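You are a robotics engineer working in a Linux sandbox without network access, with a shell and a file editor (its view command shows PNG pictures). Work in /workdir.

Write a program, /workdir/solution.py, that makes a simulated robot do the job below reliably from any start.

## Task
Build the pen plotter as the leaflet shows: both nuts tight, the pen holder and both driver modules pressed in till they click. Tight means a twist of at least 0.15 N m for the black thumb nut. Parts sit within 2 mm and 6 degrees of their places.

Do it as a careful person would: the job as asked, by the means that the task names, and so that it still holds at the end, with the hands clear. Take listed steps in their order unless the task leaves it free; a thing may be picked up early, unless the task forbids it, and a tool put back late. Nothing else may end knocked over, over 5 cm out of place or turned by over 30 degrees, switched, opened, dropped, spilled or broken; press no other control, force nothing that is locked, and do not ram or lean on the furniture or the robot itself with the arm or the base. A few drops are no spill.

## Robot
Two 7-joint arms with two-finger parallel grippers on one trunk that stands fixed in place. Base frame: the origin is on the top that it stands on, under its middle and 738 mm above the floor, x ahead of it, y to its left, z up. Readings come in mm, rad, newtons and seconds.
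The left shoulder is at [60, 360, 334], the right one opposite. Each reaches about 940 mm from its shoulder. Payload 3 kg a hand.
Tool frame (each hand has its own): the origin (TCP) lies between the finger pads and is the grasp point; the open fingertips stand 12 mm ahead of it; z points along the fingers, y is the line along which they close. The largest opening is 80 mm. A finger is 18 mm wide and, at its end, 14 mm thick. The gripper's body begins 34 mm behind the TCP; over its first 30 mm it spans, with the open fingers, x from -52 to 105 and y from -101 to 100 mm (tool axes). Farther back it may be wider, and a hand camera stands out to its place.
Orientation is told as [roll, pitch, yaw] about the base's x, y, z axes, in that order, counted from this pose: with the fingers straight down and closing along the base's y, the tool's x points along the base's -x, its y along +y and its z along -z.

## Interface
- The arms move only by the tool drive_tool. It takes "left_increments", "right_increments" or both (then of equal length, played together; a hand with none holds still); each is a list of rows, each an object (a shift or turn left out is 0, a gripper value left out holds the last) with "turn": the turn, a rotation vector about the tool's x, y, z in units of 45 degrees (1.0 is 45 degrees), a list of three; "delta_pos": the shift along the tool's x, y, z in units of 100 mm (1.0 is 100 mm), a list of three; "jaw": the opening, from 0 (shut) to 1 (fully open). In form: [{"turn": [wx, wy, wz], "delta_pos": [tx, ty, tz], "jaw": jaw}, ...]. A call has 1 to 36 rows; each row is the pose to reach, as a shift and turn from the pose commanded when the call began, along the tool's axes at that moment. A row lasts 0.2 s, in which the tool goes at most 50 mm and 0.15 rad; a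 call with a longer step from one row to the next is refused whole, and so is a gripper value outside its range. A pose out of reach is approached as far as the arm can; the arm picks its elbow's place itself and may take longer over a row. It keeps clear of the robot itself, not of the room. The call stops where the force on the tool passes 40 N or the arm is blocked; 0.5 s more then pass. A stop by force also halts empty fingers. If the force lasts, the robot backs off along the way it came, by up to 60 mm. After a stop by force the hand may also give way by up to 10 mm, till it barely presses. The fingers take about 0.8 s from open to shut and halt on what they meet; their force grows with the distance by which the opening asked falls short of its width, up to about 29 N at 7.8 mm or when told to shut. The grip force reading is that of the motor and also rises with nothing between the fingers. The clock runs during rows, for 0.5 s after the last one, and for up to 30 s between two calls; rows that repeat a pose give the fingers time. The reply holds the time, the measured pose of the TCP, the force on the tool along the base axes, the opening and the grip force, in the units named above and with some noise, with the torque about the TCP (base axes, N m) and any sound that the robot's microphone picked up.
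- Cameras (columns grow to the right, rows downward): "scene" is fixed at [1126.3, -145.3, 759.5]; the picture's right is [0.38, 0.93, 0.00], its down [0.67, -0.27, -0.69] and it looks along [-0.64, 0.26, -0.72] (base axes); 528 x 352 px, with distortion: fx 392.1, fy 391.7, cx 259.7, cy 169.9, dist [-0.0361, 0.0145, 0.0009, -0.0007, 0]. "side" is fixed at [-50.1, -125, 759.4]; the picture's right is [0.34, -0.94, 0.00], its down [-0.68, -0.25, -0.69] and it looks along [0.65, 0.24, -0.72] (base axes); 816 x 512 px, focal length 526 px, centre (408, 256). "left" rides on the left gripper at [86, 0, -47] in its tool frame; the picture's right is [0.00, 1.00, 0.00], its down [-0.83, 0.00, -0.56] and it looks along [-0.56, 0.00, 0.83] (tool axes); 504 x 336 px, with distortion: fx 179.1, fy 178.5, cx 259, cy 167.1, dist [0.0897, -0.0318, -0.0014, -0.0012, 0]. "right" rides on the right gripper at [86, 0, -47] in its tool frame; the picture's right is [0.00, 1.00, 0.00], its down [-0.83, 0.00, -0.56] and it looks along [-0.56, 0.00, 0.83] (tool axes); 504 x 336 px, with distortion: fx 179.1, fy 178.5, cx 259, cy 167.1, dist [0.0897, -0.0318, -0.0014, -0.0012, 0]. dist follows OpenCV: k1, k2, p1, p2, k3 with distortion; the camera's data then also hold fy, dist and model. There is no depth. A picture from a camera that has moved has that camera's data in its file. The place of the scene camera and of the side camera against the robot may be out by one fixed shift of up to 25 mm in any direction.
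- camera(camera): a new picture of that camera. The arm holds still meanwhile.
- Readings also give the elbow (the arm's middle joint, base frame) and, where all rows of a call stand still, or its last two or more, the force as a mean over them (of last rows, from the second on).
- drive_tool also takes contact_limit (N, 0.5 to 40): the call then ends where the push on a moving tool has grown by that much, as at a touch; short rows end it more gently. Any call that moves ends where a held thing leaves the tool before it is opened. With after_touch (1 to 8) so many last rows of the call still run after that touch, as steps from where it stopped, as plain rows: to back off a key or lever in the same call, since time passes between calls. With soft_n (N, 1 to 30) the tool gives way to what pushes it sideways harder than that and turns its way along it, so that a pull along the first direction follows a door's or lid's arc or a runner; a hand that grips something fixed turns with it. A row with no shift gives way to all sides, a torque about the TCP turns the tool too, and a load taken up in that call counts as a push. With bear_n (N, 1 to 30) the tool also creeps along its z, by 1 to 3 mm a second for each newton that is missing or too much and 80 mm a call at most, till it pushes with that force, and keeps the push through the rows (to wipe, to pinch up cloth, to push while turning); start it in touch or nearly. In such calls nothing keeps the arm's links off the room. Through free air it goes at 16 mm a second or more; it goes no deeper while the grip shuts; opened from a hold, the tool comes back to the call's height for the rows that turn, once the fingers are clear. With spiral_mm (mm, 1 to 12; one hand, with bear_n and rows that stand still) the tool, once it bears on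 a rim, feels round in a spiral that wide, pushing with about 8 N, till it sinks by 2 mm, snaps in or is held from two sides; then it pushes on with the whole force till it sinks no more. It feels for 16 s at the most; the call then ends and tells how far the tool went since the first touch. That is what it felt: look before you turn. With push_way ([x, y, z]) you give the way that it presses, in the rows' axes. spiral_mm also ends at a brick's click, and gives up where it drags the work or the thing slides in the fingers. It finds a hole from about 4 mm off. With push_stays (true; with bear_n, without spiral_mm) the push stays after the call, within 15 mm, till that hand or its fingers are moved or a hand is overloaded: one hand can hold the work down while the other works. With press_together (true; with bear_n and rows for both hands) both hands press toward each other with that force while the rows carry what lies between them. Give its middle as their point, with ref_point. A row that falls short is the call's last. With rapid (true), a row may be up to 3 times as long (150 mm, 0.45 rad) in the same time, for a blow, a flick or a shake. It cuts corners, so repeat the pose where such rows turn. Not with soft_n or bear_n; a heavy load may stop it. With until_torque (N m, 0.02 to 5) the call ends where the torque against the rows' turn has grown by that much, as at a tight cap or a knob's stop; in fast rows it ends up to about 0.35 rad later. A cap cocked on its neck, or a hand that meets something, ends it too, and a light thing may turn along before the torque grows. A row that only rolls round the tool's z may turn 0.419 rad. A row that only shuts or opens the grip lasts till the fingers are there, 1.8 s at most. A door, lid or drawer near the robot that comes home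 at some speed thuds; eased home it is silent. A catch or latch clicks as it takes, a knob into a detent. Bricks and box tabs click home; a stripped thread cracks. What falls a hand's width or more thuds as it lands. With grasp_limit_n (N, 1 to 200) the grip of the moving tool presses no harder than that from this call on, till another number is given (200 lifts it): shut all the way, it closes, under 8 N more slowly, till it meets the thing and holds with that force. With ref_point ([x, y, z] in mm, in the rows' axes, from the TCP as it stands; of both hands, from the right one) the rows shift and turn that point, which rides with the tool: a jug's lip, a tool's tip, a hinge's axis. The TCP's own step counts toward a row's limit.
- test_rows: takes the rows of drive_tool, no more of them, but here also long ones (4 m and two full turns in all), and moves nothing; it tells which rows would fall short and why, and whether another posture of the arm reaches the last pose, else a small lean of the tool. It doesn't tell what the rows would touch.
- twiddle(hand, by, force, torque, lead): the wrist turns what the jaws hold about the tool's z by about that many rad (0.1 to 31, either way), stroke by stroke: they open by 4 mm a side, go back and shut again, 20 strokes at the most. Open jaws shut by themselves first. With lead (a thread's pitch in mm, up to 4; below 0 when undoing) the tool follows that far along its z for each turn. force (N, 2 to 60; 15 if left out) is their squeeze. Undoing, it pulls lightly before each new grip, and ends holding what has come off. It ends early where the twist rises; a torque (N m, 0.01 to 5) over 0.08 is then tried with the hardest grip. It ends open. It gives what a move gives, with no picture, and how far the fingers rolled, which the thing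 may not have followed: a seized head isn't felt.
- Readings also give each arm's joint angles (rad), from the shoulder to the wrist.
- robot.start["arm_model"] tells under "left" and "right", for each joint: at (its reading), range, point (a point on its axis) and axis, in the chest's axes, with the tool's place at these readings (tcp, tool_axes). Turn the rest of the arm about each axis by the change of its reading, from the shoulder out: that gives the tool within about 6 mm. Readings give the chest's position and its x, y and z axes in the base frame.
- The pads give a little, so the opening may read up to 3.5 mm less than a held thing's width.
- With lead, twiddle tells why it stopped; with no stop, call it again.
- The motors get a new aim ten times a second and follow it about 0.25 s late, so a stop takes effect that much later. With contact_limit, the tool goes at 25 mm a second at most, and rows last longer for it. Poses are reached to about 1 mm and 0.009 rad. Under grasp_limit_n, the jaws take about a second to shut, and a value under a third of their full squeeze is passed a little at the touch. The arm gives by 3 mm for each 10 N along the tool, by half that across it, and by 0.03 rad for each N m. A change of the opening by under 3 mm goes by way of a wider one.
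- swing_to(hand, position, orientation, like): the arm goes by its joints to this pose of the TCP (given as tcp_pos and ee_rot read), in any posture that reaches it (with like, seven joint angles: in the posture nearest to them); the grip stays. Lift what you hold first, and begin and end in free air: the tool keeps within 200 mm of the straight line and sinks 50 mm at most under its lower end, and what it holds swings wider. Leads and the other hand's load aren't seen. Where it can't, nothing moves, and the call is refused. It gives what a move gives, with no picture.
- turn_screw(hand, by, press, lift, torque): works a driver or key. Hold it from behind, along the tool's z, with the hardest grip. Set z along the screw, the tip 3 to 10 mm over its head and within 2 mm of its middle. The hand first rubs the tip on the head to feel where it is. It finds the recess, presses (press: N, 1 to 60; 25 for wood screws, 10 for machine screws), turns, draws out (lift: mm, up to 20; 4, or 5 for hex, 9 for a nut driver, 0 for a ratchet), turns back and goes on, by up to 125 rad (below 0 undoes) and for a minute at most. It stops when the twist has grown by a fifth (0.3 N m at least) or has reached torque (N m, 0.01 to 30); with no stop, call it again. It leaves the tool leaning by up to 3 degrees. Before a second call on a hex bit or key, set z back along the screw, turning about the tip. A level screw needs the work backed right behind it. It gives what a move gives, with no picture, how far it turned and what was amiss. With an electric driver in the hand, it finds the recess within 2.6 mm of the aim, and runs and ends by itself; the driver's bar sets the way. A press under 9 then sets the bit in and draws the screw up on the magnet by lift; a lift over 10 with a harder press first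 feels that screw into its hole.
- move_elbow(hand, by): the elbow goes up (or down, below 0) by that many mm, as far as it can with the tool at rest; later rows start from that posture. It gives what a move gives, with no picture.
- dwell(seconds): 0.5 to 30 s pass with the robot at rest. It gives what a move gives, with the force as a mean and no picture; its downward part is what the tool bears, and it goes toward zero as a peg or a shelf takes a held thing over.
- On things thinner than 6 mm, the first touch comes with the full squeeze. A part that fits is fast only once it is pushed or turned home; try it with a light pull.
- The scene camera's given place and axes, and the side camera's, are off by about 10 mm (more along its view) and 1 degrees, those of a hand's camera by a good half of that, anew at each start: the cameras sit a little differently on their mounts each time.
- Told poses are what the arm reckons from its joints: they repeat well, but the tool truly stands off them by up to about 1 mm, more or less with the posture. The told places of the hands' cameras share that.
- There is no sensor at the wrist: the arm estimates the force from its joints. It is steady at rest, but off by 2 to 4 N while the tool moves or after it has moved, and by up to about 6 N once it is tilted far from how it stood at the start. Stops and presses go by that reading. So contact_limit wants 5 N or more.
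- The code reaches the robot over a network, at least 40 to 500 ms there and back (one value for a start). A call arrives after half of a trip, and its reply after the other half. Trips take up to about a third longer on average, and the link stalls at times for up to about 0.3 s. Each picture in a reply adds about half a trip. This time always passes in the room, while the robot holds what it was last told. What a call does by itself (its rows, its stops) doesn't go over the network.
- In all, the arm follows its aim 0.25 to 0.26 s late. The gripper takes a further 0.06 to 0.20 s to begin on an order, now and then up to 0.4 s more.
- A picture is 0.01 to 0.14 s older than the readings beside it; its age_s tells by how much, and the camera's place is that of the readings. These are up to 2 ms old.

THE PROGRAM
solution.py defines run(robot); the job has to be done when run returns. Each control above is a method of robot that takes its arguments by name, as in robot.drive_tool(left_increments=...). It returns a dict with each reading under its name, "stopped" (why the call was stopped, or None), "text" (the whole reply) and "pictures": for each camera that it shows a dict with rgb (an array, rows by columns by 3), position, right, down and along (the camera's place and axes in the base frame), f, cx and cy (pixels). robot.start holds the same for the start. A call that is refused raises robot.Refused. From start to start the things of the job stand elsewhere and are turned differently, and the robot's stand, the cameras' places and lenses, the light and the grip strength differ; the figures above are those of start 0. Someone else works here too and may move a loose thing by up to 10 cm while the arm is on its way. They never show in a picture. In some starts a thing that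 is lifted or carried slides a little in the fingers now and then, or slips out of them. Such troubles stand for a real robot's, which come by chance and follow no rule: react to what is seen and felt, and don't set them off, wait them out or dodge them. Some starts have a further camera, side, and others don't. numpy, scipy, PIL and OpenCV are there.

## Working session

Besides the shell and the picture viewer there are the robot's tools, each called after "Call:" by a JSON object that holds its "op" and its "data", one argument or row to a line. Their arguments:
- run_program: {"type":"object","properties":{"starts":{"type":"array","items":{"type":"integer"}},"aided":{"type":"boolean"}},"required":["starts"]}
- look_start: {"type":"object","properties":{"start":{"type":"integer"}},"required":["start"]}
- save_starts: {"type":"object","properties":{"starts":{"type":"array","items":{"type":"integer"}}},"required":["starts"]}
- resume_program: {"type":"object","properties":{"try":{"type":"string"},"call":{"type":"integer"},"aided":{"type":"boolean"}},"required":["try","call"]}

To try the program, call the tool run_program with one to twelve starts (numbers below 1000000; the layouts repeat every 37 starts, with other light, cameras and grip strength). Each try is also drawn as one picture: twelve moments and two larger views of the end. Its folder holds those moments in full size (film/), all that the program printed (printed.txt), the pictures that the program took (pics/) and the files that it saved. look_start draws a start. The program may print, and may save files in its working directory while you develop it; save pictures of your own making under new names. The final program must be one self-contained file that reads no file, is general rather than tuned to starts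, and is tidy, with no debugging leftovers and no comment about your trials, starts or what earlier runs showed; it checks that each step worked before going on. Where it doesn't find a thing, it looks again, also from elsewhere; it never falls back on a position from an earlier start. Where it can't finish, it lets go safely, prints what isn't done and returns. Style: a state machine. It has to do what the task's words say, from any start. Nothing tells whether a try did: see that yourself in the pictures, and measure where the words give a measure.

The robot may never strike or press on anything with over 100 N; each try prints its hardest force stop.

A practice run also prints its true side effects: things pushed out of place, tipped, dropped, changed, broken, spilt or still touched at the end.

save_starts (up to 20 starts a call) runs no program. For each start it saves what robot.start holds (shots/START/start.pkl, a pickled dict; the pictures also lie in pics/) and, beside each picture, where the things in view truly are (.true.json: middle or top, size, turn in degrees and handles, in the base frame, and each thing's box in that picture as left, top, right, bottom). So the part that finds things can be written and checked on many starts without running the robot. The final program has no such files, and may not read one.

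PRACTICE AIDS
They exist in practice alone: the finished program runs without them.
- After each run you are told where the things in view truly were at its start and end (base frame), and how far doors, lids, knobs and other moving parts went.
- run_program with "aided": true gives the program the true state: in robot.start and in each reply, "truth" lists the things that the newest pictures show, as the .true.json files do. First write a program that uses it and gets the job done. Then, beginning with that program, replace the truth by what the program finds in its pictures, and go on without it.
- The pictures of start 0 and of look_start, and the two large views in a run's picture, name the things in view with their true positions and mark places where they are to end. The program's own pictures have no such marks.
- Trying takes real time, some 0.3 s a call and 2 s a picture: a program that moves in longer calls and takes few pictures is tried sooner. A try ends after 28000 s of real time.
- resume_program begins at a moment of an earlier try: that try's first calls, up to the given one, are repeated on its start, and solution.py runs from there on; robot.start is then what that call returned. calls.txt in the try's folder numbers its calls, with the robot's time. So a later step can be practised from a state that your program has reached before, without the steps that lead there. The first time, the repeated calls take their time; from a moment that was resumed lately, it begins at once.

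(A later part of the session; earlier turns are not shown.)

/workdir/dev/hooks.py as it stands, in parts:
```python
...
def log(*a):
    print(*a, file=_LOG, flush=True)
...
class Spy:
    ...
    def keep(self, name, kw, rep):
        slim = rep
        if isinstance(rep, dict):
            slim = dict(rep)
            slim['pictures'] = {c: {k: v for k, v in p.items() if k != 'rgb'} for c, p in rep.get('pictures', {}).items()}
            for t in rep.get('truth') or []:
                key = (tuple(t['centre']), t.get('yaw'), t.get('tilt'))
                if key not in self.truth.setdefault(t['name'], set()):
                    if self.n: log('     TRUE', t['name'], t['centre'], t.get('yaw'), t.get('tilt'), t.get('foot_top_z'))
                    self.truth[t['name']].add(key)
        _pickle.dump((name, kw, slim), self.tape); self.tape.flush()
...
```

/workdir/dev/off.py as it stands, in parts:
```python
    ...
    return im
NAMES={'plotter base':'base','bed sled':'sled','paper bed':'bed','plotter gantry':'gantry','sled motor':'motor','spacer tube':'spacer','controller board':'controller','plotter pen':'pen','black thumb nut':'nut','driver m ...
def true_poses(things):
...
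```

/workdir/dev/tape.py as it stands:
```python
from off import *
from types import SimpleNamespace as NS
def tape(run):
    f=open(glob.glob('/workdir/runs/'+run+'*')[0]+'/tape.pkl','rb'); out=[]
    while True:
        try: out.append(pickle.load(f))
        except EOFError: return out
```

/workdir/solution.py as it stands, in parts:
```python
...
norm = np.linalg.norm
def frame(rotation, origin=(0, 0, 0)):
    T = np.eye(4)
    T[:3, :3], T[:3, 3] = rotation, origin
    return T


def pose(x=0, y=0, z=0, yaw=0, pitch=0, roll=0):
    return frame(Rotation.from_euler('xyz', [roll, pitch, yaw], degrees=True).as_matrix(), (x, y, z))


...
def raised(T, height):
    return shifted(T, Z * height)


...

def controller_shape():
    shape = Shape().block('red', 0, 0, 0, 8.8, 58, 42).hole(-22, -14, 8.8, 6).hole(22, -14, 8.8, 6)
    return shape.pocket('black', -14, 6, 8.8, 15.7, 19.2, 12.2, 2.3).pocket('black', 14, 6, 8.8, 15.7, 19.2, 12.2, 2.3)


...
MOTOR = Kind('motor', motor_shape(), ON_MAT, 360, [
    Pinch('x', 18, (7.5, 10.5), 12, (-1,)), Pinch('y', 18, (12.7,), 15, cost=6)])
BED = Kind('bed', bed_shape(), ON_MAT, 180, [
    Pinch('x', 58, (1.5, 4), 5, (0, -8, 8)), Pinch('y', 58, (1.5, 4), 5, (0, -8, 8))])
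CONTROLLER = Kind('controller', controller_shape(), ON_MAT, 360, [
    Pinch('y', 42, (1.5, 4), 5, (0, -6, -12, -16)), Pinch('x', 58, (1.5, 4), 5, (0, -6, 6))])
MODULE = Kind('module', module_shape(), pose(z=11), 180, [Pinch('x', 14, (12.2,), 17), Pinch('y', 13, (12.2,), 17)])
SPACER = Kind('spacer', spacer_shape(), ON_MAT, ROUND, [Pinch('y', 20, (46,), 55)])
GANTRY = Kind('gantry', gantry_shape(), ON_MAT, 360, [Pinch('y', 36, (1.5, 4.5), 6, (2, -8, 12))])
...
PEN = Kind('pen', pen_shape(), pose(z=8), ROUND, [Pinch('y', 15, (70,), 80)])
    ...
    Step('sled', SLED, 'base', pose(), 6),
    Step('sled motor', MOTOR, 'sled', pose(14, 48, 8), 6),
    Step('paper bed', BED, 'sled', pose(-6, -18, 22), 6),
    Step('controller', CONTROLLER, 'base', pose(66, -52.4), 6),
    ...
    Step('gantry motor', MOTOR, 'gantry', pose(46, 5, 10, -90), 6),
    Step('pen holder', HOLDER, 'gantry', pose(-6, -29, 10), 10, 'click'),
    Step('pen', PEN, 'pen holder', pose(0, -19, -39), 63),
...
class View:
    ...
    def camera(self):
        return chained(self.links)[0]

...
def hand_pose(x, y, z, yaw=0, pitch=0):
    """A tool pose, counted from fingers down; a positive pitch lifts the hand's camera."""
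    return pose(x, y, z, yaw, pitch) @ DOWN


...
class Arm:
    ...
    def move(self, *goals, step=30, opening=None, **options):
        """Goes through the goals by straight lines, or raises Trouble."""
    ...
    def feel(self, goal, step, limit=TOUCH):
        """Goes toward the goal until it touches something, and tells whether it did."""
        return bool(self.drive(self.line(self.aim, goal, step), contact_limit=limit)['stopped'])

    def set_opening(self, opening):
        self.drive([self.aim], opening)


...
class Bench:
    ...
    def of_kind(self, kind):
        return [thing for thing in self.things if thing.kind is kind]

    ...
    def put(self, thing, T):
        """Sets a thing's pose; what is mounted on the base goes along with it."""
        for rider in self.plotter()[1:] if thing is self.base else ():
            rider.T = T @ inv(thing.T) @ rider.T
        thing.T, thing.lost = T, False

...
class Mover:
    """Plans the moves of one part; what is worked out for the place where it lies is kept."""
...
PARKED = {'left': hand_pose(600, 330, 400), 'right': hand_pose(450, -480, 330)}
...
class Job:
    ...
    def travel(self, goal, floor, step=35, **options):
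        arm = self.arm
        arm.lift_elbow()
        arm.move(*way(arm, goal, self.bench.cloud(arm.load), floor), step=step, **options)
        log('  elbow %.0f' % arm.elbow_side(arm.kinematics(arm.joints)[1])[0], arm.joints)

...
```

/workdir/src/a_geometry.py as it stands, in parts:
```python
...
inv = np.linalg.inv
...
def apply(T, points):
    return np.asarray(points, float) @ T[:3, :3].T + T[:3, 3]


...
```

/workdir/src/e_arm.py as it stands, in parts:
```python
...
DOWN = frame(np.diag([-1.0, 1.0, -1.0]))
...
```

View /workdir/v/see.png

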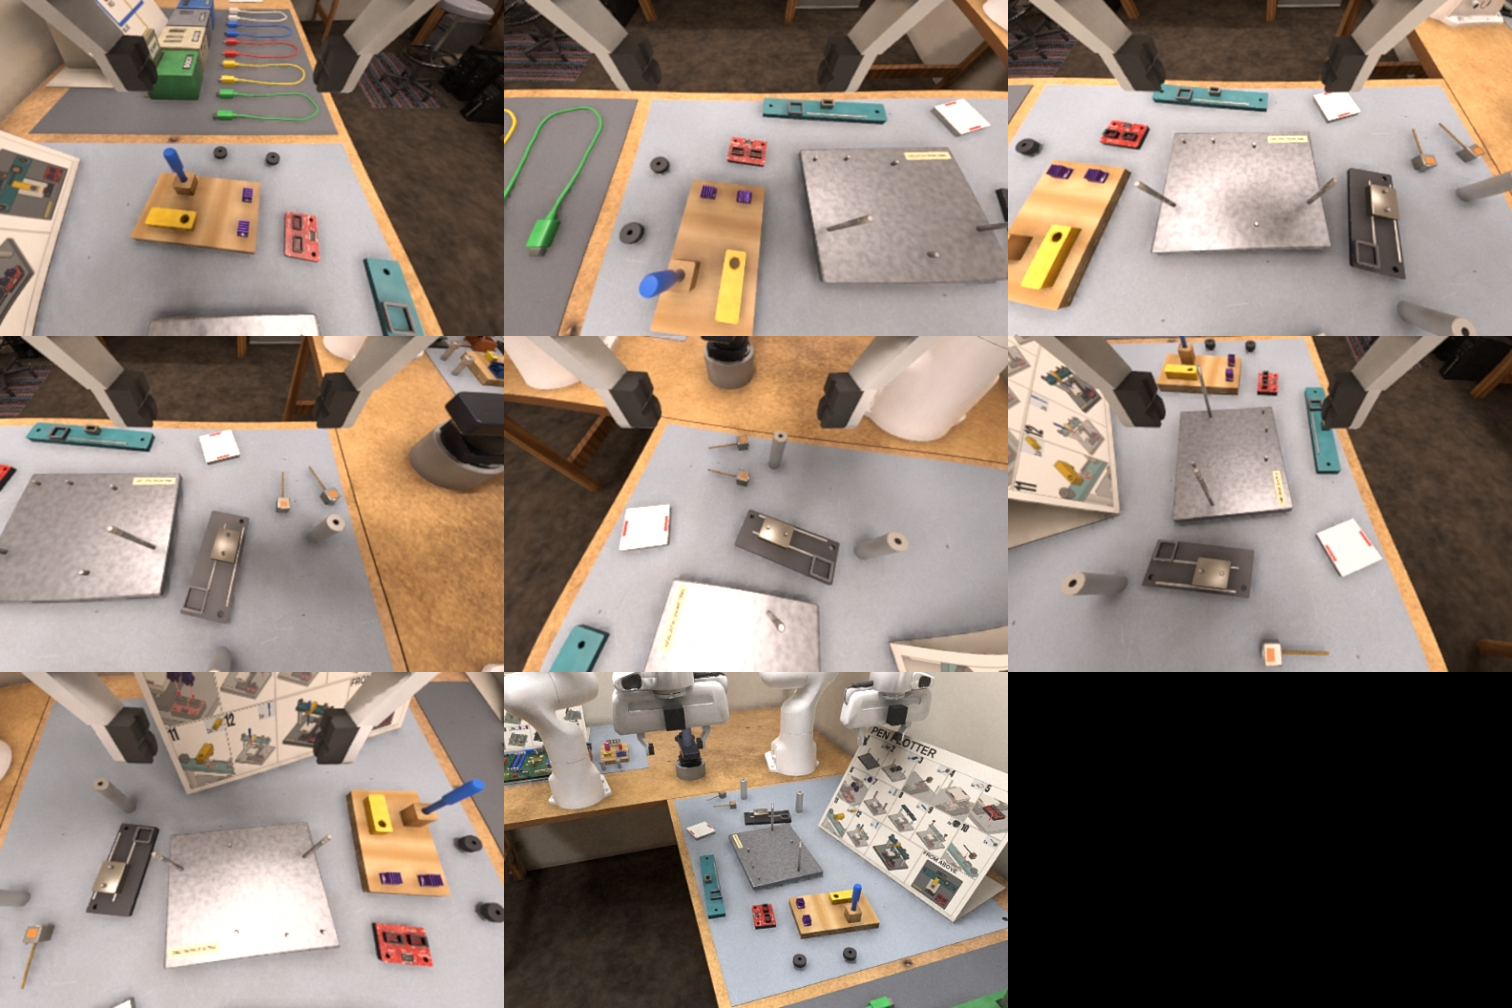

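```bash
cd /workdir; cat > dev/sliptest.py <<'E'
NAMES={'plotter base':'base','bed sled':'sled','paper bed':'bed','plotter gantry':'gantry','sled motor':'motor','spacer tube':'spacer','controller board':'controller','plotter pen':'pen','black thumb nut':'nut','driver module':'module','pen holder':'holder','pen plotter leaflet':'leaflet'}
def true_poses(things):
    out=[]
    for t in things:
        k=NAMES.get(t['name'])
        if k is None: continue
        T=pose(t['centre'][0],t['centre'][1],t['foot_top_z'][0],t['yaw'])
        if k=='base': T=raised(T,16)
        if k=='motor': T=T@pose(0,24.5)
        if k=='leaflet': T=T@pose(0,-96,1,roll=63)
        out.append((k,T))
        if k=='holder': out.append(('rack',raised(T@pose(24,-31),-6)))
    return out
def _run(robot):
    J=Job(robot); B=J.bench; A=J.left
    for k,T in true_poses(robot.start['truth']):
        t=next((t for t in B.things if t.kind.name==k and t.T is None),None)
        if t: B.put(t,T)
    J.right.move(PARKED['right'],step=45); A.move(raised(A.aim,380-A.aim[2,3]),hand_pose(600,150,380),step=45)
    for kind in (BED,MOTOR,CONTROLLER,SPACER,GANTRY,MODULE,PEN):
        part=min((t for t in B.of_kind(kind) if t.T is not None),key=lambda t:abs(norm(t.middle-A.shoulder)-600),default=None)
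        plan=part and Mover(B,part,[A],{}).plan(part.T)
        if not plan: continue
        log('== ',kind.name)
        try:
            g=part.T@pose(yaw=plan.source_turn)@plan.grip; w=plan.pinch.width
            J.travel(g,130,opening=min(80,w+10)); A.set_opening(0); A.load=part; gap=A.gap
            A.move(raised(g,40),step=10); A.move(raised(g,115),step=25)
            J.travel(frame(g[:3,:3],(480,60,g[2,3]+115)),g[2,3]+115,step=25)
            if abs(A.gap-gap)>2: log('NOTE dropped'); robot.camera(camera='left'); A.load=None; continue
            J.travel(raised(g,42),g[2,3]+115,step=25)
            A.feel(raised(g,-4),4,8); A.load=None; A.set_opening(min(80,w+10)); A.move(raised(A.aim,40))
        except Trouble as e:
            log('TROUBLE',e); A.load=None; A.set_opening(min(80,w+10))
E
cat src/*.py dev/hooks.py dev/sliptest.py > solution.py; echo "RESUME=''" >> solution.py
```

```text
(no output)
```

Call:
{"op": "run_program", "data": {
  "starts": [5,6,7,8,9,10,11,12],
  "aided": true
}}

```text
start 5: the program ran to its end; ended at 144 s after 60 calls; force stops 1, the hardest at 40 N; side effects: none; picture: runs/016_start5/film.png
truly, at the start (base frame, mm): plotter base middle [544.0, 216.0, 51.0], turned 4.0 degrees; bed sled middle [377.0, 258.0, 16.0], turned 11.0 degrees; paper bed middle [344.0, 54.0, 7.0], turned -1.0 degrees; plotter gantry middle [503.0, 43.0, 12.0], turned 8.0 degrees; sled motor middle [308.0, 194.0, 11.0], turned 1.0 degrees; spacer tube middle [371.0, 153.0, 34.0], turned -21.0 degrees; sled motor middle [207.0, 100.0, 11.0], turned 24.0 degrees; spacer tube middle [207.0, 213.0, 34.0], turned 21.0 degrees; controller board middle [704.0, 43.0, 10.0], turned 10.0 degrees; plotter pen middle [762.0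, 258.0, 56.0], turned 1.0 degrees; black thumb nut middle [840.0, 193.0, 10.0], turned -23.0 degrees; black thumb nut middle [802.0, -15.0, 10.0], turned -23.0 degrees; driver module middle [711.0, 165.0, 22.0], turned 1.0 degrees; driver module middle [759.0, 166.0, 22.0], turned 1.0 degrees; pen holder middle [710.0, 259.0, 20.0], turned 1.0 degrees; pen plotter leaflet middle [426.0, 476.0, 135.0], turned 8.0 degrees
truly, at the end (base frame, mm): plotter base middle [544.0, 216.0, 51.0], turned 4.0 degrees; bed sled middle [377.0, 258.0, 16.0], turned 11.0 degrees; paper bed middle [344.0, 54.0, 7.0], turned -1.0 degrees; plotter gantry middle [504.0, 43.0, 12.0], turned 8.0 degrees; sled motor middle [308.0, 194.0, 11.0], turned 1.0 degrees; spacer tube middle [370.0, 153.0, 34.0], turned -22.0 degrees; sled motor middle [208.0, 100.0, 11.0], turned 24.0 degrees; spacer tube middle [207.0, 213.0, 34.0], turned 21.0 degrees; controller board middle [704.0, 43.0, 10.0], turned 10.0 degrees; plotter pen middle [761.0, 258.0, 56.0], turned 1.0 degrees; black thumb nut middle [840.0, 193.0, 10.0], turned -23.0 degrees; black thumb nut middle [802.0, -15.0, 10.0], turned -23.0 degrees; driver module middle [712.0, 165.0, 22.0], turned 1.0 degrees; driver module middle [760.0, 166.0, 22.0], turned 1.0 degrees; pen holder middle [710.0, 259.0, 20.0], turned 1.0 degrees; plotter parts rack middle [735.0, 227.0, 22.0], turned 1.0 degrees

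start 6: the program ran to its end; ended at 135 s after 56 calls; force stops 1, the hardest at 40 N; side effects: none; picture: runs/016_start6/film.png
truly, at the start (base frame, mm): plotter base middle [520.0, 152.0, 51.0], turned 8.0 degrees; bed sled middle [334.0, 167.0, 16.0], turned 6.0 degrees; paper bed middle [357.0, 4.0, 7.0], turned 4.0 degrees; plotter gantry middle [545.0, -18.0, 12.0], turned 13.0 degrees; sled motor middle [298.0, -19.0, 11.0], turned 2.0 degrees; spacer tube middle [267.0, 129.0, 34.0], turned -35.0 degrees; sled motor middle [205.0, 62.0, 11.0], turned -21.0 degrees; spacer tube middle [246.0, 181.0, 34.0], turned 6.0 degrees; controller board middle [719.0, -17.0, 10.0], turned 18.0 degrees; plotter pen middle [783.0, 190.0, 56.0], turned 4.0 degrees; black thumb nut middle [787.0, -35.0, 10.0], turned -29.0 degrees; black thumb nut middle [838.0, -37.0, 10.0], turned 5.0 degrees; driver module middle [738.0, 94.0, 22.0], turned 4.0 degrees; driver module middle [786.0, 98.0, 22.0], turned 4.0 degrees; pen holder middle [731.0, 188.0, 20.0], turned 4.0 degrees; pen plotter leaflet middle [413.0, 433.0, 135.0], turned 8.0 degrees
truly, at the end (base frame, mm): plotter base middle [520.0, 152.0, 51.0], turned 8.0 degrees; bed sled middle [334.0, 167.0, 16.0], turned 6.0 degrees; paper bed middle [386.0, -28.0, 7.0], turned -1.0 degrees; plotter gantry middle [546.0, -18.0, 12.0], turned 13.0 degrees; sled motor middle [298.0, -14.0, 11.0], turned 2.0 degrees; spacer tube middle [267.0, 129.0, 34.0], turned -38.0 degrees; sled motor middle [205.0, 62.0, 11.0], turned -21.0 degrees; spacer tube middle [246.0, 181.0, 34.0], turned 6.0 degrees; controller board middle [719.0, -17.0, 10.0], turned 18.0 degrees; plotter pen middle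 [783.0, 191.0, 56.0], turned 4.0 degrees; black thumb nut middle [787.0, -35.0, 10.0], turned -29.0 degrees; black thumb nut middle [838.0, -37.0, 10.0], turned 5.0 degrees; driver module middle [739.0, 95.0, 22.0], turned 4.0 degrees; driver module middle [786.0, 99.0, 22.0], turned 4.0 degrees; pen holder middle [731.0, 189.0, 20.0], turned 4.0 degrees; plotter parts rack middle [757.0, 159.0, 22.0], turned 4.0 degrees

start 7: the program ran to its end; ended at 142 s after 59 calls; force stops 1, the hardest at 40 N; side effects: none; picture: runs/016_start7/film.png
truly, at the start (base frame, mm): plotter base middle [549.0, 170.0, 51.0], turned 11.0 degrees; bed sled middle [335.0, 191.0, 16.0], turned 17.0 degrees; paper bed middle [356.0, -32.0, 7.0], turned -26.0 degrees; plotter gantry middle [535.0, 16.0, 12.0], turned -8.0 degrees; sled motor middle [269.0, -4.0, 11.0], turned 7.0 degrees; spacer tube middle [244.0, 132.0, 34.0], turned 11.0 degrees; sled motor middle [189.0, 129.0, 11.0], turned -4.0 degrees; spacer tube middle [250.0, 212.0, 34.0], turned -13.0 degrees; controller board middle [703.0, 10.0, 10.0], turned 39.0 degrees; plotter pen middle [797.0, 238.0, 56.0], turned 5.0 degrees; black thumb nut middle [769.0, -14.0, 10.0], turned -4.0 degrees; black thumb nut middle [830.0, 81.0, 10.0], turned 30.0 degrees; driver module middle [753.0, 142.0, 22.0], turned 5.0 degrees; driver module middle [801.0, 146.0, 22.0], turned 5.0 degrees; pen holder middle [745.0, 235.0, 20.0], turned 5.0 degrees; pen plotter leaflet middle [476.0, 421.0, 135.0], turned -8.0 degrees
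truly, at the end (base frame, mm): plotter base middle [549.0, 170.0, 51.0], turned 11.0 degrees; bed sled middle [335.0, 191.0, 16.0], turned 17.0 degrees; paper bed middle [356.0, -33.0, 7.0], turned -26.0 degrees; plotter gantry middle [535.0, 16.0, 12.0], turned -8.0 degrees; sled motor middle [269.0, -5.0, 11.0], turned 7.0 degrees; spacer tube middle [245.0, 132.0, 34.0], turned 11.0 degrees; sled motor middle [189.0, 129.0, 11.0], turned -4.0 degrees; spacer tube middle [250.0, 212.0, 34.0], turned -13.0 degrees; controller board middle [703.0, 10.0, 10.0], turned 39.0 degrees; plotter pen middle [796.0, 238.0, 56.0], turned 5.0 degrees; black thumb nut middle [769.0, -14.0, 10.0], turned -4.0 degrees; black thumb nut middle [830.0, 81.0, 10.0], turned 30.0 degrees; driver module middle [752.0, 141.0, 22.0], turned 5.0 degrees; driver module middle [801.0, 146.0, 22.0], turned 5.0 degrees; pen holder middle [745.0, 235.0, 20.0], turned 5.0 degrees; plotter parts rack middle [771.0, 205.0, 22.0], turned 5.0 degrees

start 8: the program ran to its end; ended at 159 s after 65 calls; force stops 0; side effects: none; picture: runs/016_start8/film.png
truly, at the start (base frame, mm): plotter base middle [551.0, 176.0, 51.0], turned 4.0 degrees; bed sled middle [383.0, 180.0, 16.0], turned -5.0 degrees; paper bed middle [365.0, 14.0, 7.0], turned 9.0 degrees; plotter gantry middle [517.0, -17.0, 12.0], turned 11.0 degrees; sled motor middle [286.0, 53.0, 11.0], turned -22.0 degrees; spacer tube middle [295.0, 270.0, 34.0], turned 29.0 degrees; sled motor middle [216.0, 92.0, 11.0], turned -31.0 degrees; spacer tube middle [289.0, 171.0, 34.0], turned -33.0 degrees; controller board middle [671.0, 16.0, 10.0], turned 17.0 degrees; plotter pen middle [766.0, 176.0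, 56.0], turned 1.0 degrees; black thumb nut middle [758.0, 0.0, 10.0], turned 28.0 degrees; black thumb nut middle [824.0, 56.0, 10.0], turned -11.0 degrees; driver module middle [715.0, 84.0, 22.0], turned 1.0 degrees; driver module middle [763.0, 84.0, 22.0], turned 1.0 degrees; pen holder middle [714.0, 178.0, 20.0], turned 1.0 degrees; pen plotter leaflet middle [551.0, 416.0, 135.0], turned -6.0 degrees
truly, at the end (base frame, mm): plotter base middle [551.0, 176.0, 51.0], turned 4.0 degrees; bed sled middle [383.0, 180.0, 16.0], turned -5.0 degrees; paper bed middle [365.0, 14.0, 7.0], turned 9.0 degrees; plotter gantry middle [518.0, -16.0, 12.0], turned 12.0 degrees; sled motor middle [286.0, 53.0, 11.0], turned -22.0 degrees; spacer tube middle [295.0, 270.0, 34.0], turned 29.0 degrees; sled motor middle [216.0, 92.0, 11.0], turned -31.0 degrees; spacer tube middle [290.0, 171.0, 34.0], turned -32.0 degrees; controller board middle [625.0, 19.0, 31.0], turned -135.0 degrees; plotter pen middle [766.0, 178.0, 56.0], turned 1.0 degrees; black thumb nut middle [758.0, 0.0, 10.0], turned 28.0 degrees; black thumb nut middle [824.0, 56.0, 10.0], turned -11.0 degrees; driver module middle [716.0, 84.0, 22.0], turned 1.0 degrees; driver module middle [764.0, 85.0, 22.0], turned 1.0 degrees; pen holder middle [714.0, 178.0, 20.0], turned 1.0 degrees; plotter parts rack middle [739.0, 146.0, 22.0], turned 1.0 degrees

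start 9: the program ran to its end; ended at 160 s after 67 calls; force stops 0; side effects: none; picture: runs/016_start9/film.png
truly, at the start (base frame, mm): plotter base middle [531.0, 149.0, 51.0], turned 1.0 degrees; bed sled middle [369.0, 187.0, 16.0], turned 0.0 degrees; paper bed middle [362.0, 25.0, 7.0], turned 3.0 degrees; plotter gantry middle [519.0, -53.0, 12.0], turned 0.0 degrees; sled motor middle [277.0, 28.0, 11.0], turned -2.0 degrees; spacer tube middle [277.0, 115.0, 34.0], turned -8.0 degrees; sled motor middle [194.0, 71.0, 11.0], turned -1.0 degrees; spacer tube middle [263.0, 158.0, 34.0], turned 37.0 degrees; controller board middle [694.0, -47.0, 10.0], turned 19.0 degrees; plotter pen middle [766.0, 209.0, 56.0], turned 3.0 degrees; black thumb nut middle [711.0, 61.0, 10.0], turned 32.0 degrees; black thumb nut middle [808.0, -49.0, 10.0], turned -9.0 degrees; driver module middle [719.0, 114.0, 22.0], turned 3.0 degrees; driver module middle [767.0, 117.0, 22.0], turned 3.0 degrees; pen holder middle [714.0, 208.0, 20.0], turned 3.0 degrees; pen plotter leaflet middle [479.0, 400.0, 135.0], turned 7.0 degrees
truly, at the end (base frame, mm): plotter base middle [531.0, 149.0, 51.0], turned 1.0 degrees; bed sled middle [369.0, 187.0, 16.0], turned 0.0 degrees; paper bed middle [362.0, 25.0, 7.0], turned 3.0 degrees; plotter gantry middle [519.0, -53.0, 12.0], turned 0.0 degrees; sled motor middle [277.0, 28.0, 11.0], turned -2.0 degrees; spacer tube middle [277.0, 115.0, 34.0], turned -8.0 degrees; sled motor middle [194.0, 71.0, 11.0], turned -1.0 degrees; spacer tube middle [263.0, 158.0, 34.0], turned 37.0 degrees; controller board middle [695.0, -47.0, 10.0], turned 19.0 degrees; plotter pen middle [767.0, 208.0, 56.0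], turned 3.0 degrees; black thumb nut middle [711.0, 61.0, 10.0], turned 32.0 degrees; black thumb nut middle [808.0, -49.0, 10.0], turned -9.0 degrees; driver module middle [720.0, 114.0, 22.0], turned 3.0 degrees; driver module middle [768.0, 117.0, 22.0], turned 3.0 degrees; pen holder middle [715.0, 208.0, 20.0], turned 3.0 degrees; plotter parts rack middle [741.0, 177.0, 22.0], turned 3.0 degrees

start 10: the program ran to its end; ended at 168 s after 64 calls; force stops 0; side effects: none; picture: runs/016_start10/film.png
truly, at the start (base frame, mm): plotter base middle [534.0, 183.0, 51.0], turned -7.0 degrees; bed sled middle [331.0, 226.0, 16.0], turned 1.0 degrees; paper bed middle [340.0, 6.0, 7.0], turned 1.0 degrees; plotter gantry middle [508.0, 28.0, 12.0], turned 7.0 degrees; sled motor middle [359.0, 95.0, 11.0], turned -11.0 degrees; spacer tube middle [266.0, 172.0, 34.0], turned -3.0 degrees; sled motor middle [208.0, 57.0, 11.0], turned -25.0 degrees; spacer tube middle [272.0, 235.0, 34.0], turned 32.0 degrees; controller board middle [699.0, -18.0, 10.0], turned 18.0 degrees; plotter pen middle [796.0, 192.0, 56.0], turned -10.0 degrees; black thumb nut middle [858.0, 98.0, 10.0], turned -31.0 degrees; black thumb nut middle [795.0, 22.0, 10.0], turned -2.0 degrees; driver module middle [728.0, 111.0, 22.0], turned -10.0 degrees; driver module middle [775.0, 102.0, 22.0], turned -10.0 degrees; pen holder middle [745.0, 203.0, 20.0], turned -10.0 degrees; pen plotter leaflet middle [629.0, 403.0, 135.0], turned -2.0 degrees
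truly, at the end (base frame, mm): plotter base middle [534.0, 183.0, 51.0], turned -7.0 degrees; bed sled middle [331.0, 226.0, 16.0], turned 1.0 degrees; paper bed middle [340.0, 6.0, 7.0], turned 1.0 degrees; plotter gantry middle [512.0, 22.0, 20.0], turned 4.0 degrees; sled motor middle [359.0, 95.0, 11.0], turned -11.0 degrees; spacer tube middle [266.0, 172.0, 34.0], turned -3.0 degrees; sled motor middle [208.0, 57.0, 11.0], turned -25.0 degrees; spacer tube middle [272.0, 235.0, 34.0], turned 32.0 degrees; controller board middle [699.0, -18.0, 10.0], turned 18.0 degrees; plotter pen middle [796.0, 191.0, 56.0], turned -10.0 degrees; black thumb nut middle [858.0, 98.0, 10.0], turned -31.0 degrees; black thumb nut middle [795.0, 22.0, 10.0], turned -2.0 degrees; driver module middle [729.0, 111.0, 22.0], turned -11.0 degrees; driver module middle [775.0, 102.0, 22.0], turned -10.0 degrees; pen holder middle [745.0, 203.0, 20.0], turned -10.0 degrees; plotter parts rack middle [763.0, 167.0, 22.0], turned -10.0 degrees

start 11: the program ran to its end; ended at 168 s after 69 calls; force stops 0; side effects: none; picture: runs/016_start11/film.png
truly, at the start (base frame, mm): plotter base middle [546.0, 179.0, 51.0], turned -12.0 degrees; bed sled middle [339.0, 189.0, 16.0], turned 8.0 degrees; paper bed middle [359.0, 47.0, 7.0], turned 20.0 degrees; plotter gantry middle [510.0, -46.0, 12.0], turned 2.0 degrees; sled motor middle [284.0, 24.0, 11.0], turned 21.0 degrees; spacer tube middle [244.0, 131.0, 34.0], turned -25.0 degrees; sled motor middle [341.0, -47.0, 11.0], turned 18.0 degrees; spacer tube middle [242.0, 212.0, 34.0], turned 6.0 degrees; controller board middle [702.0, 15.0, 10.0], turned 10.0 degrees; plotter pen middle [795.0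, 259.0, 56.0], turned -3.0 degrees; black thumb nut middle [779.0, 2.0, 10.0], turned -1.0 degrees; black thumb nut middle [829.0, 106.0, 10.0], turned -28.0 degrees; driver module middle [738.0, 170.0, 22.0], turned -3.0 degrees; driver module middle [786.0, 167.0, 22.0], turned -3.0 degrees; pen holder middle [743.0, 264.0, 20.0], turned -3.0 degrees; pen plotter leaflet middle [461.0, 441.0, 135.0], turned -12.0 degrees
truly, at the end (base frame, mm): plotter base middle [546.0, 179.0, 51.0], turned -12.0 degrees; bed sled middle [339.0, 189.0, 16.0], turned 8.0 degrees; paper bed middle [359.0, 47.0, 7.0], turned 20.0 degrees; plotter gantry middle [511.0, -46.0, 12.0], turned 2.0 degrees; sled motor middle [284.0, 24.0, 11.0], turned 21.0 degrees; spacer tube middle [243.0, 131.0, 34.0], turned -24.0 degrees; sled motor middle [340.0, -48.0, 11.0], turned 17.0 degrees; spacer tube middle [242.0, 212.0, 34.0], turned 6.0 degrees; controller board middle [702.0, 15.0, 10.0], turned 10.0 degrees; plotter pen middle [795.0, 260.0, 56.0], turned -3.0 degrees; black thumb nut middle [779.0, 2.0, 10.0], turned -1.0 degrees; black thumb nut middle [829.0, 106.0, 10.0], turned -28.0 degrees; driver module middle [738.0, 169.0, 22.0], turned -3.0 degrees; driver module middle [786.0, 167.0, 22.0], turned -3.0 degrees; pen holder middle [743.0, 263.0, 20.0], turned -3.0 degrees; plotter parts rack middle [765.0, 230.0, 22.0], turned -3.0 degrees

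start 12: the program ran to its end; ended at 189 s after 67 calls; force stops 0; side effects: none; picture: runs/016_start12/film.png
truly, at the start (base frame, mm): plotter base middle [525.0, 185.0, 51.0], turned 6.0 degrees; bed sled middle [331.0, 198.0, 16.0], turned -7.0 degrees; paper bed middle [342.0, 6.0, 7.0], turned 23.0 degrees; plotter gantry middle [500.0, 10.0, 12.0], turned -2.0 degrees; sled motor middle [273.0, 24.0, 11.0], turned -2.0 degrees; spacer tube middle [225.0, 128.0, 34.0], turned -2.0 degrees; sled motor middle [214.0, 46.0, 11.0], turned -22.0 degrees; spacer tube middle [220.0, 218.0, 34.0], turned -31.0 degrees; controller board middle [679.0, 39.0, 10.0], turned 7.0 degrees; plotter pen middle [782.0, 219.0, 56.0], turned 13.0 degrees; black thumb nut middle [750.0, 54.0, 10.0], turned 17.0 degrees; black thumb nut middle [867.0, 76.0, 10.0], turned -24.0 degrees; driver module middle [752.0, 118.0, 22.0], turned 13.0 degrees; driver module middle [798.0, 129.0, 22.0], turned 13.0 degrees; pen holder middle [731.0, 210.0, 20.0], turned 13.0 degrees; pen plotter leaflet middle [576.0, 444.0, 135.0], turned -9.0 degrees
truly, at the end (base frame, mm): plotter base middle [525.0, 185.0, 51.0], turned 6.0 degrees; bed sled middle [331.0, 198.0, 16.0], turned -7.0 degrees; paper bed middle [343.0, 6.0, 7.0], turned 23.0 degrees; plotter gantry middle [500.0, 10.0, 12.0], turned -2.0 degrees; sled motor middle [274.0, 23.0, 11.0], turned -1.0 degrees; spacer tube middle [224.0, 128.0, 34.0], turned -2.0 degrees; sled motor middle [214.0, 46.0, 11.0], turned -22.0 degrees; spacer tube middle [220.0, 218.0, 34.0], turned -31.0 degrees; controller board middle [680.0, 39.0, 10.0], turned 7.0 degrees; plotter pen middle [782.0, 220.0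, 56.0], turned 13.0 degrees; black thumb nut middle [750.0, 54.0, 10.0], turned 17.0 degrees; black thumb nut middle [867.0, 76.0, 10.0], turned -24.0 degrees; driver module middle [752.0, 117.0, 22.0], turned 13.0 degrees; driver module middle [798.0, 128.0, 22.0], turned 13.0 degrees; pen holder middle [731.0, 209.0, 20.0], turned 13.0 degrees; plotter parts rack middle [761.0, 183.0, 22.0], turned 13.0 degrees
```

```bash
cd /workdir/dev; cat > sl.py <<'E'
# in-hand motion from truth
from tape import *
def inhand(d,verbose=True):
    T=tape(d); ref=None; last={}
    for n,(name,kw,rep) in enumerate(T):
        if not isinstance(rep,dict) or 'left_tcp_pos' not in rep or name=='start': continue
        side='right' if 'right_increments' in kw else 'left'
        tool=frame(Rotation.from_euler('xyz',rep[side+'_ee_rot']).as_matrix(),rep[side+'_tcp_pos'])@DOWN
        rows=kw.get(side+'_increments',[]); th=[t for t in rep.get('truth') or [] if t['name'] in NAMES and t['name'] not in('plotter base','pen plotter leaflet')]
        if rows and rows[-1].get('jaw') is not None:
            ref=None
            if rows[-1]['jaw']==0 and th:
                t=min(th,key=lambda t:norm(np.array(t['centre'])-tool[:3,3])-(25 if 'motor' in t['name'] else 0)); ref=(t['name'],apply(inv(tool),t['centre']),rep[side+'_finger_gap'],t['tilt'])
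        elif ref and th:
            c=[t for t in th if t['name']==ref[0]]
            if not c: continue
            t=min(c,key=lambda t:norm(apply(inv(tool),t['centre'])-ref[1])); p=apply(inv(tool),t['centre']); heard=[l for l in rep['text'].split('\n') if 'heard' in l]
            if norm(p-ref[1])>2.2 or abs(t['tilt']-ref[3])>2 or abs(rep[side+'_finger_gap']-ref[2])>1:
                print(d,n,ref[0],'tool',tool[:3,3].round(),'moved',(p-ref[1]).round(1),'at',t['centre'],'yaw',t['yaw'],'tilt',t['tilt'],'gap',ref[2],rep[side+'_finger_gap'],heard,(rep['stopped'] or '')[:110])
                ref=(ref[0],p,rep[side+'_finger_gap'],t['tilt']) if rep[side+'_finger_gap']>2 else None
for d in sorted(glob.glob('/workdir/runs/'+sys.argv[1]+'*')): inhand(d.split('/')[-1])
E
python3 sl.py 016; grep -h TROUBLE ../runs/016*/log.txt | cut -c1-150 | sort | uniq -c
```

```text
016_start10 43 plotter gantry tool [510.  28. 131.] moved [ -3.8  -6.9 107.2] at [512.0, 22.0, 20.0] yaw 4.0 tilt 90 gap 35.4 0.0 [] 
016_start5 8 paper bed tool [344.  52.  59.] moved [-1.3 -0.2  6.2] at [344.0, 53.0, 44.0] yaw -1.0 tilt 1 gap 57.3 56.8 [] 
016_start8 26 controller board tool [672.  15.  63.] moved [54.7 14.  39.9] at [616.0, 13.0, 18.0] yaw -153.0 tilt 159 gap 41.0 0.0 [] stopped in row 13 (left hand): the held thing left the tool; the commanded pose is now the measured one
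016_start9 26 controller board tool [694. -47.  58.] moved [0.6 0.2 2.3] at [695.0, -47.0, 50.0] yaw 19.0 tilt 1 gap 41.0 40.7 [] 
      1 TROUBLE the left arm met something: stopped in row 1 (left hand): the held thing left the tool; the commanded pose is now the measured one
      1 TROUBLE the left arm met something: stopped in row 10 (left hand): the force on the tool passed its limit at 40 N (the readings are from after the sto
      1 TROUBLE the left arm met something: stopped in row 13 (left hand): the held thing left the tool; the commanded pose is now the measured one
      1 TROUBLE the left arm met something: stopped in row 20 (left hand): the force on the tool passed its limit at 40 N (the readings are from after the sto
      1 TROUBLE the left arm met something: stopped in row 22 (left hand): the force on the tool passed its limit at 40 N (the readings are from after the sto
      1 TROUBLE the left hand did not arrive
```

```bash
cd /workdir; ls; wc -l src/*.py dev/*.py; cat build.sh; cat dev/hooks.py
```

```text
__pycache__
build.sh
dev
pics
runs
shots
solution.py
src
src_v0
start0
v
    78 src/a_geometry.py
   162 src/b_shape.py
   185 src/c_parts.py
   187 src/d_fit.py
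   165 src/e_arm.py
   135 src/f_find.py
   226 src/g_bench.py
   178 src/h_plan.py
   274 src/i_job.py
    16 dev/cam.py
    17 dev/col.py
    31 dev/col2.py
     9 dev/crop.py
    16 dev/det.py
     2 dev/ed.py
   109 dev/hooks.py
     6 dev/j1.py
    38 dev/lib0.py
    18 dev/m1.py
    15 dev/m2.py
    95 dev/m3.py
    12 dev/m4.py
    98 dev/m5.py
    40 dev/meas.py
     9 dev/mont.py
    52 dev/off.py
    27 dev/p2.py
    10 dev/p3.py
    18 dev/pl.py
    12 dev/q.py
    19 dev/see.py
    21 dev/sl.py
    34 dev/sliptest.py
    21 dev/sm.py
     7 dev/tape.py
     7 dev/truth.py
    19 dev/x1.py
  2368 total
#!/bin/bash
# usage: build.sh [checkpoint]  -> development build
cd /workdir; cat src/*.py dev/hooks.py > solution.py; echo "RESUME = '$1'" >> solution.py; python3 -m py_compile solution.py


import os as _os, time as _time, pickle as _pickle, traceback as _tb, types as _types, sys as _sys
np.set_printoptions(precision=2, suppress=True, linewidth=200)
_LOG = open('log.txt', 'w')
_SPY = []
def log(*a):
    print(*a, file=_LOG, flush=True)
def keep_picture(view, sights):
    if not hasattr(view, 'drawn'):
        view.drawn = cv2.resize((255 * (view.rgb / 255) ** 0.7).astype(np.uint8)[:, :, ::-1], None, fx=3, fy=3, interpolation=cv2.INTER_CUBIC)
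        view.number = _SPY[0].n
    for s in sights:
        if s.view is view and len(s.points):
            for (x, y), m, st in zip(view.pixels(apply(s.to_camera(), s.points))[0], s.misfit(), s.strength):
                cv2.circle(view.drawn, (int(((x + .5) * 3 - .5) * 16), int(((y + .5) * 3 - .5) * 16)), 13, (0, 255, 0) if abs(m) < 0.8 and st > LEAST_EDGE else (0, 0, 255), -1, cv2.LINE_AA, 4)
    cv2.imwrite('fit%03d.jpg' % view.number, view.drawn[::-1, ::-1], [cv2.IMWRITE_JPEG_QUALITY, 90])
def _pack(o, job, seen):
    if isinstance(o, Kind): return ('K', o.name)
    if isinstance(o, Step): return ('S', o.name)
    if isinstance(o, Spy): return ('R',)
    if isinstance(o, Shape) or isinstance(o, View): return ('V', None)
    if isinstance(o, _types.MethodType): return ('M', o.__name__)
    if isinstance(o, (list, tuple, set)): return ('L', type(o).__name__, [_pack(x, job, seen) for x in o])
    if isinstance(o, dict): return ('D', type(o).__name__, [(_pack(k, job, seen), _pack(v, job, seen)) for k, v in o.items()])
    if type(o).__name__ in globals() and hasattr(o, '__dict__') and isinstance(globals()[type(o).__name__], type):
        if id(o) in seen: return ('I', id(o))
        seen.add(id(o)); return ('O', id(o), type(o).__name__, {k: _pack(v, job, seen) for k, v in o.__dict__.items()})
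    return ('V', o)
def _unpack(p, job, made):
    t = p[0]
    if t == 'K': return next(k for k in SUPPLY if k.name == p[1])
    if t == 'S': return next(k for k in STEPS if k.name == p[1])
    if t == 'R': return job.robot
    if t == 'M': return getattr(job, p[1])
    if t == 'L': return {'list': list, 'tuple': tuple, 'set': set}[p[1]](_unpack(x, job, made) for x in p[2])
    if t == 'D':
        import collections
        return {'dict': dict, 'Counter': collections.Counter}[p[1]]({_unpack(k, job, made): _unpack(v, job, made) for k, v in p[2]})
    if t == 'I': return made[p[1]]
    if t == 'O':
        o = made[p[1]] = job if p[2] == 'Job' else object.__new__(globals()[p[2]])
        for k, v in p[3].items(): o.__dict__[k] = _unpack(v, job, made)
        return o
    return p[1]
def checkpoint(job, state):
    _os.makedirs('ck', exist_ok=True)
    if _time.time() - _SPY[0].t0 > 1500: raise RuntimeError('development limit reached')
    _pickle.dump((state.__name__, _pack(job, job, set())), open('ck/%03d_%s.pkl' % (_SPY[0].n, state.__name__), 'wb'))
class Spy:
    def __init__(self, robot):
        self.robot, self.start, self.Refused = robot, robot.start, robot.Refused
        self.n, self.t0, self.truth = 0, _time.time(), {}
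        self.tape = open('tape.pkl', 'wb')
        self.keep('start', {}, robot.start)
        _SPY[:] = [self]
    def keep(self, name, kw, rep):
        slim = rep
        if isinstance(rep, dict):
            slim = dict(rep)
            slim['pictures'] = {c: {k: v for k, v in p.items() if k != 'rgb'} for c, p in rep.get('pictures', {}).items()}
            for t in rep.get('truth') or []:
                key = (tuple(t['centre']), t.get('yaw'), t.get('tilt'))
                if key not in self.truth.setdefault(t['name'], set()):
                    if self.n: log('     TRUE', t['name'], t['centre'], t.get('yaw'), t.get('tilt'), t.get('foot_top_z'))
                    self.truth[t['name']].add(key)
        _pickle.dump((name, kw, slim), self.tape); self.tape.flush()
    def __getattr__(self, name):
        def call(**kw):
            self.n += 1
            if self.n > 900 or _time.time() - self.t0 > 1500: raise RuntimeError('development limit reached')
            brief = ' '.join('%s=%s' % (k.replace('_increments', ''), len(v) if k.endswith('increments') else np.round(v, 2).tolist() if isinstance(v, (list, float)) else v) for k, v in kw.items())
            try:
                rep = getattr(self.robot, name)(**kw)
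            except self.Refused as e:
                log('  #%d %s %s REFUSED %s' % (self.n, name, brief, e)); self.keep(name, kw, str(e)); raise
            side = kw.get('hand') or ('right' if 'right_increments' in kw else 'left')
            extra = [l for l in rep['text'].split('\n') if not l.startswith(('left_', 'right_', 'chest', 'time', 'left joints', 'right joints', 'taken', 'truth'))]
            if name == 'camera':
                log('  #%d camera %s' % (self.n, kw['camera']))
            elif side + '_tcp_pos' in rep:
                log('  #%d t=%.0f %s' % (self.n, rep['time'], brief if name == 'drive_tool' else name + ' ' + brief), np.array(rep[side + '_tcp_pos']), np.degrees(rep[side + '_ee_rot']).round(1), 'F', np.array(rep[side + '_ft_force']), 'gap', rep[side + '_finger_gap'], *extra)
            else:
                log('  #%d %s' % (self.n, name), *extra)
            self.keep(name, kw, rep)
            return rep
        return call
_run = run
def run(robot):
    spy = Spy(robot)
    try:
        import signal
        def late(*a): raise RuntimeError('development alarm')
        signal.signal(signal.SIGALRM, late); signal.alarm(1700)
    except Exception as e:
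        log('no alarm', e)
    try:
        if RESUME:
            name, packed = _pickle.load(open(RESUME, 'rb'))
            spy.n = int(_os.path.basename(RESUME)[:3])
            spy.start = _pickle.load(open('/workdir/shots/0/start.pkl', 'rb'))
            job = Job(spy); _unpack(packed, job, {})
            job.state = getattr(job, name)
            job.run()
        else:
            _run(spy)
    except Exception:
        log(_tb.format_exc()); print(_tb.format_exc()[-400:])
    log('real time %.0f' % (_time.time() - spy.t0))
```

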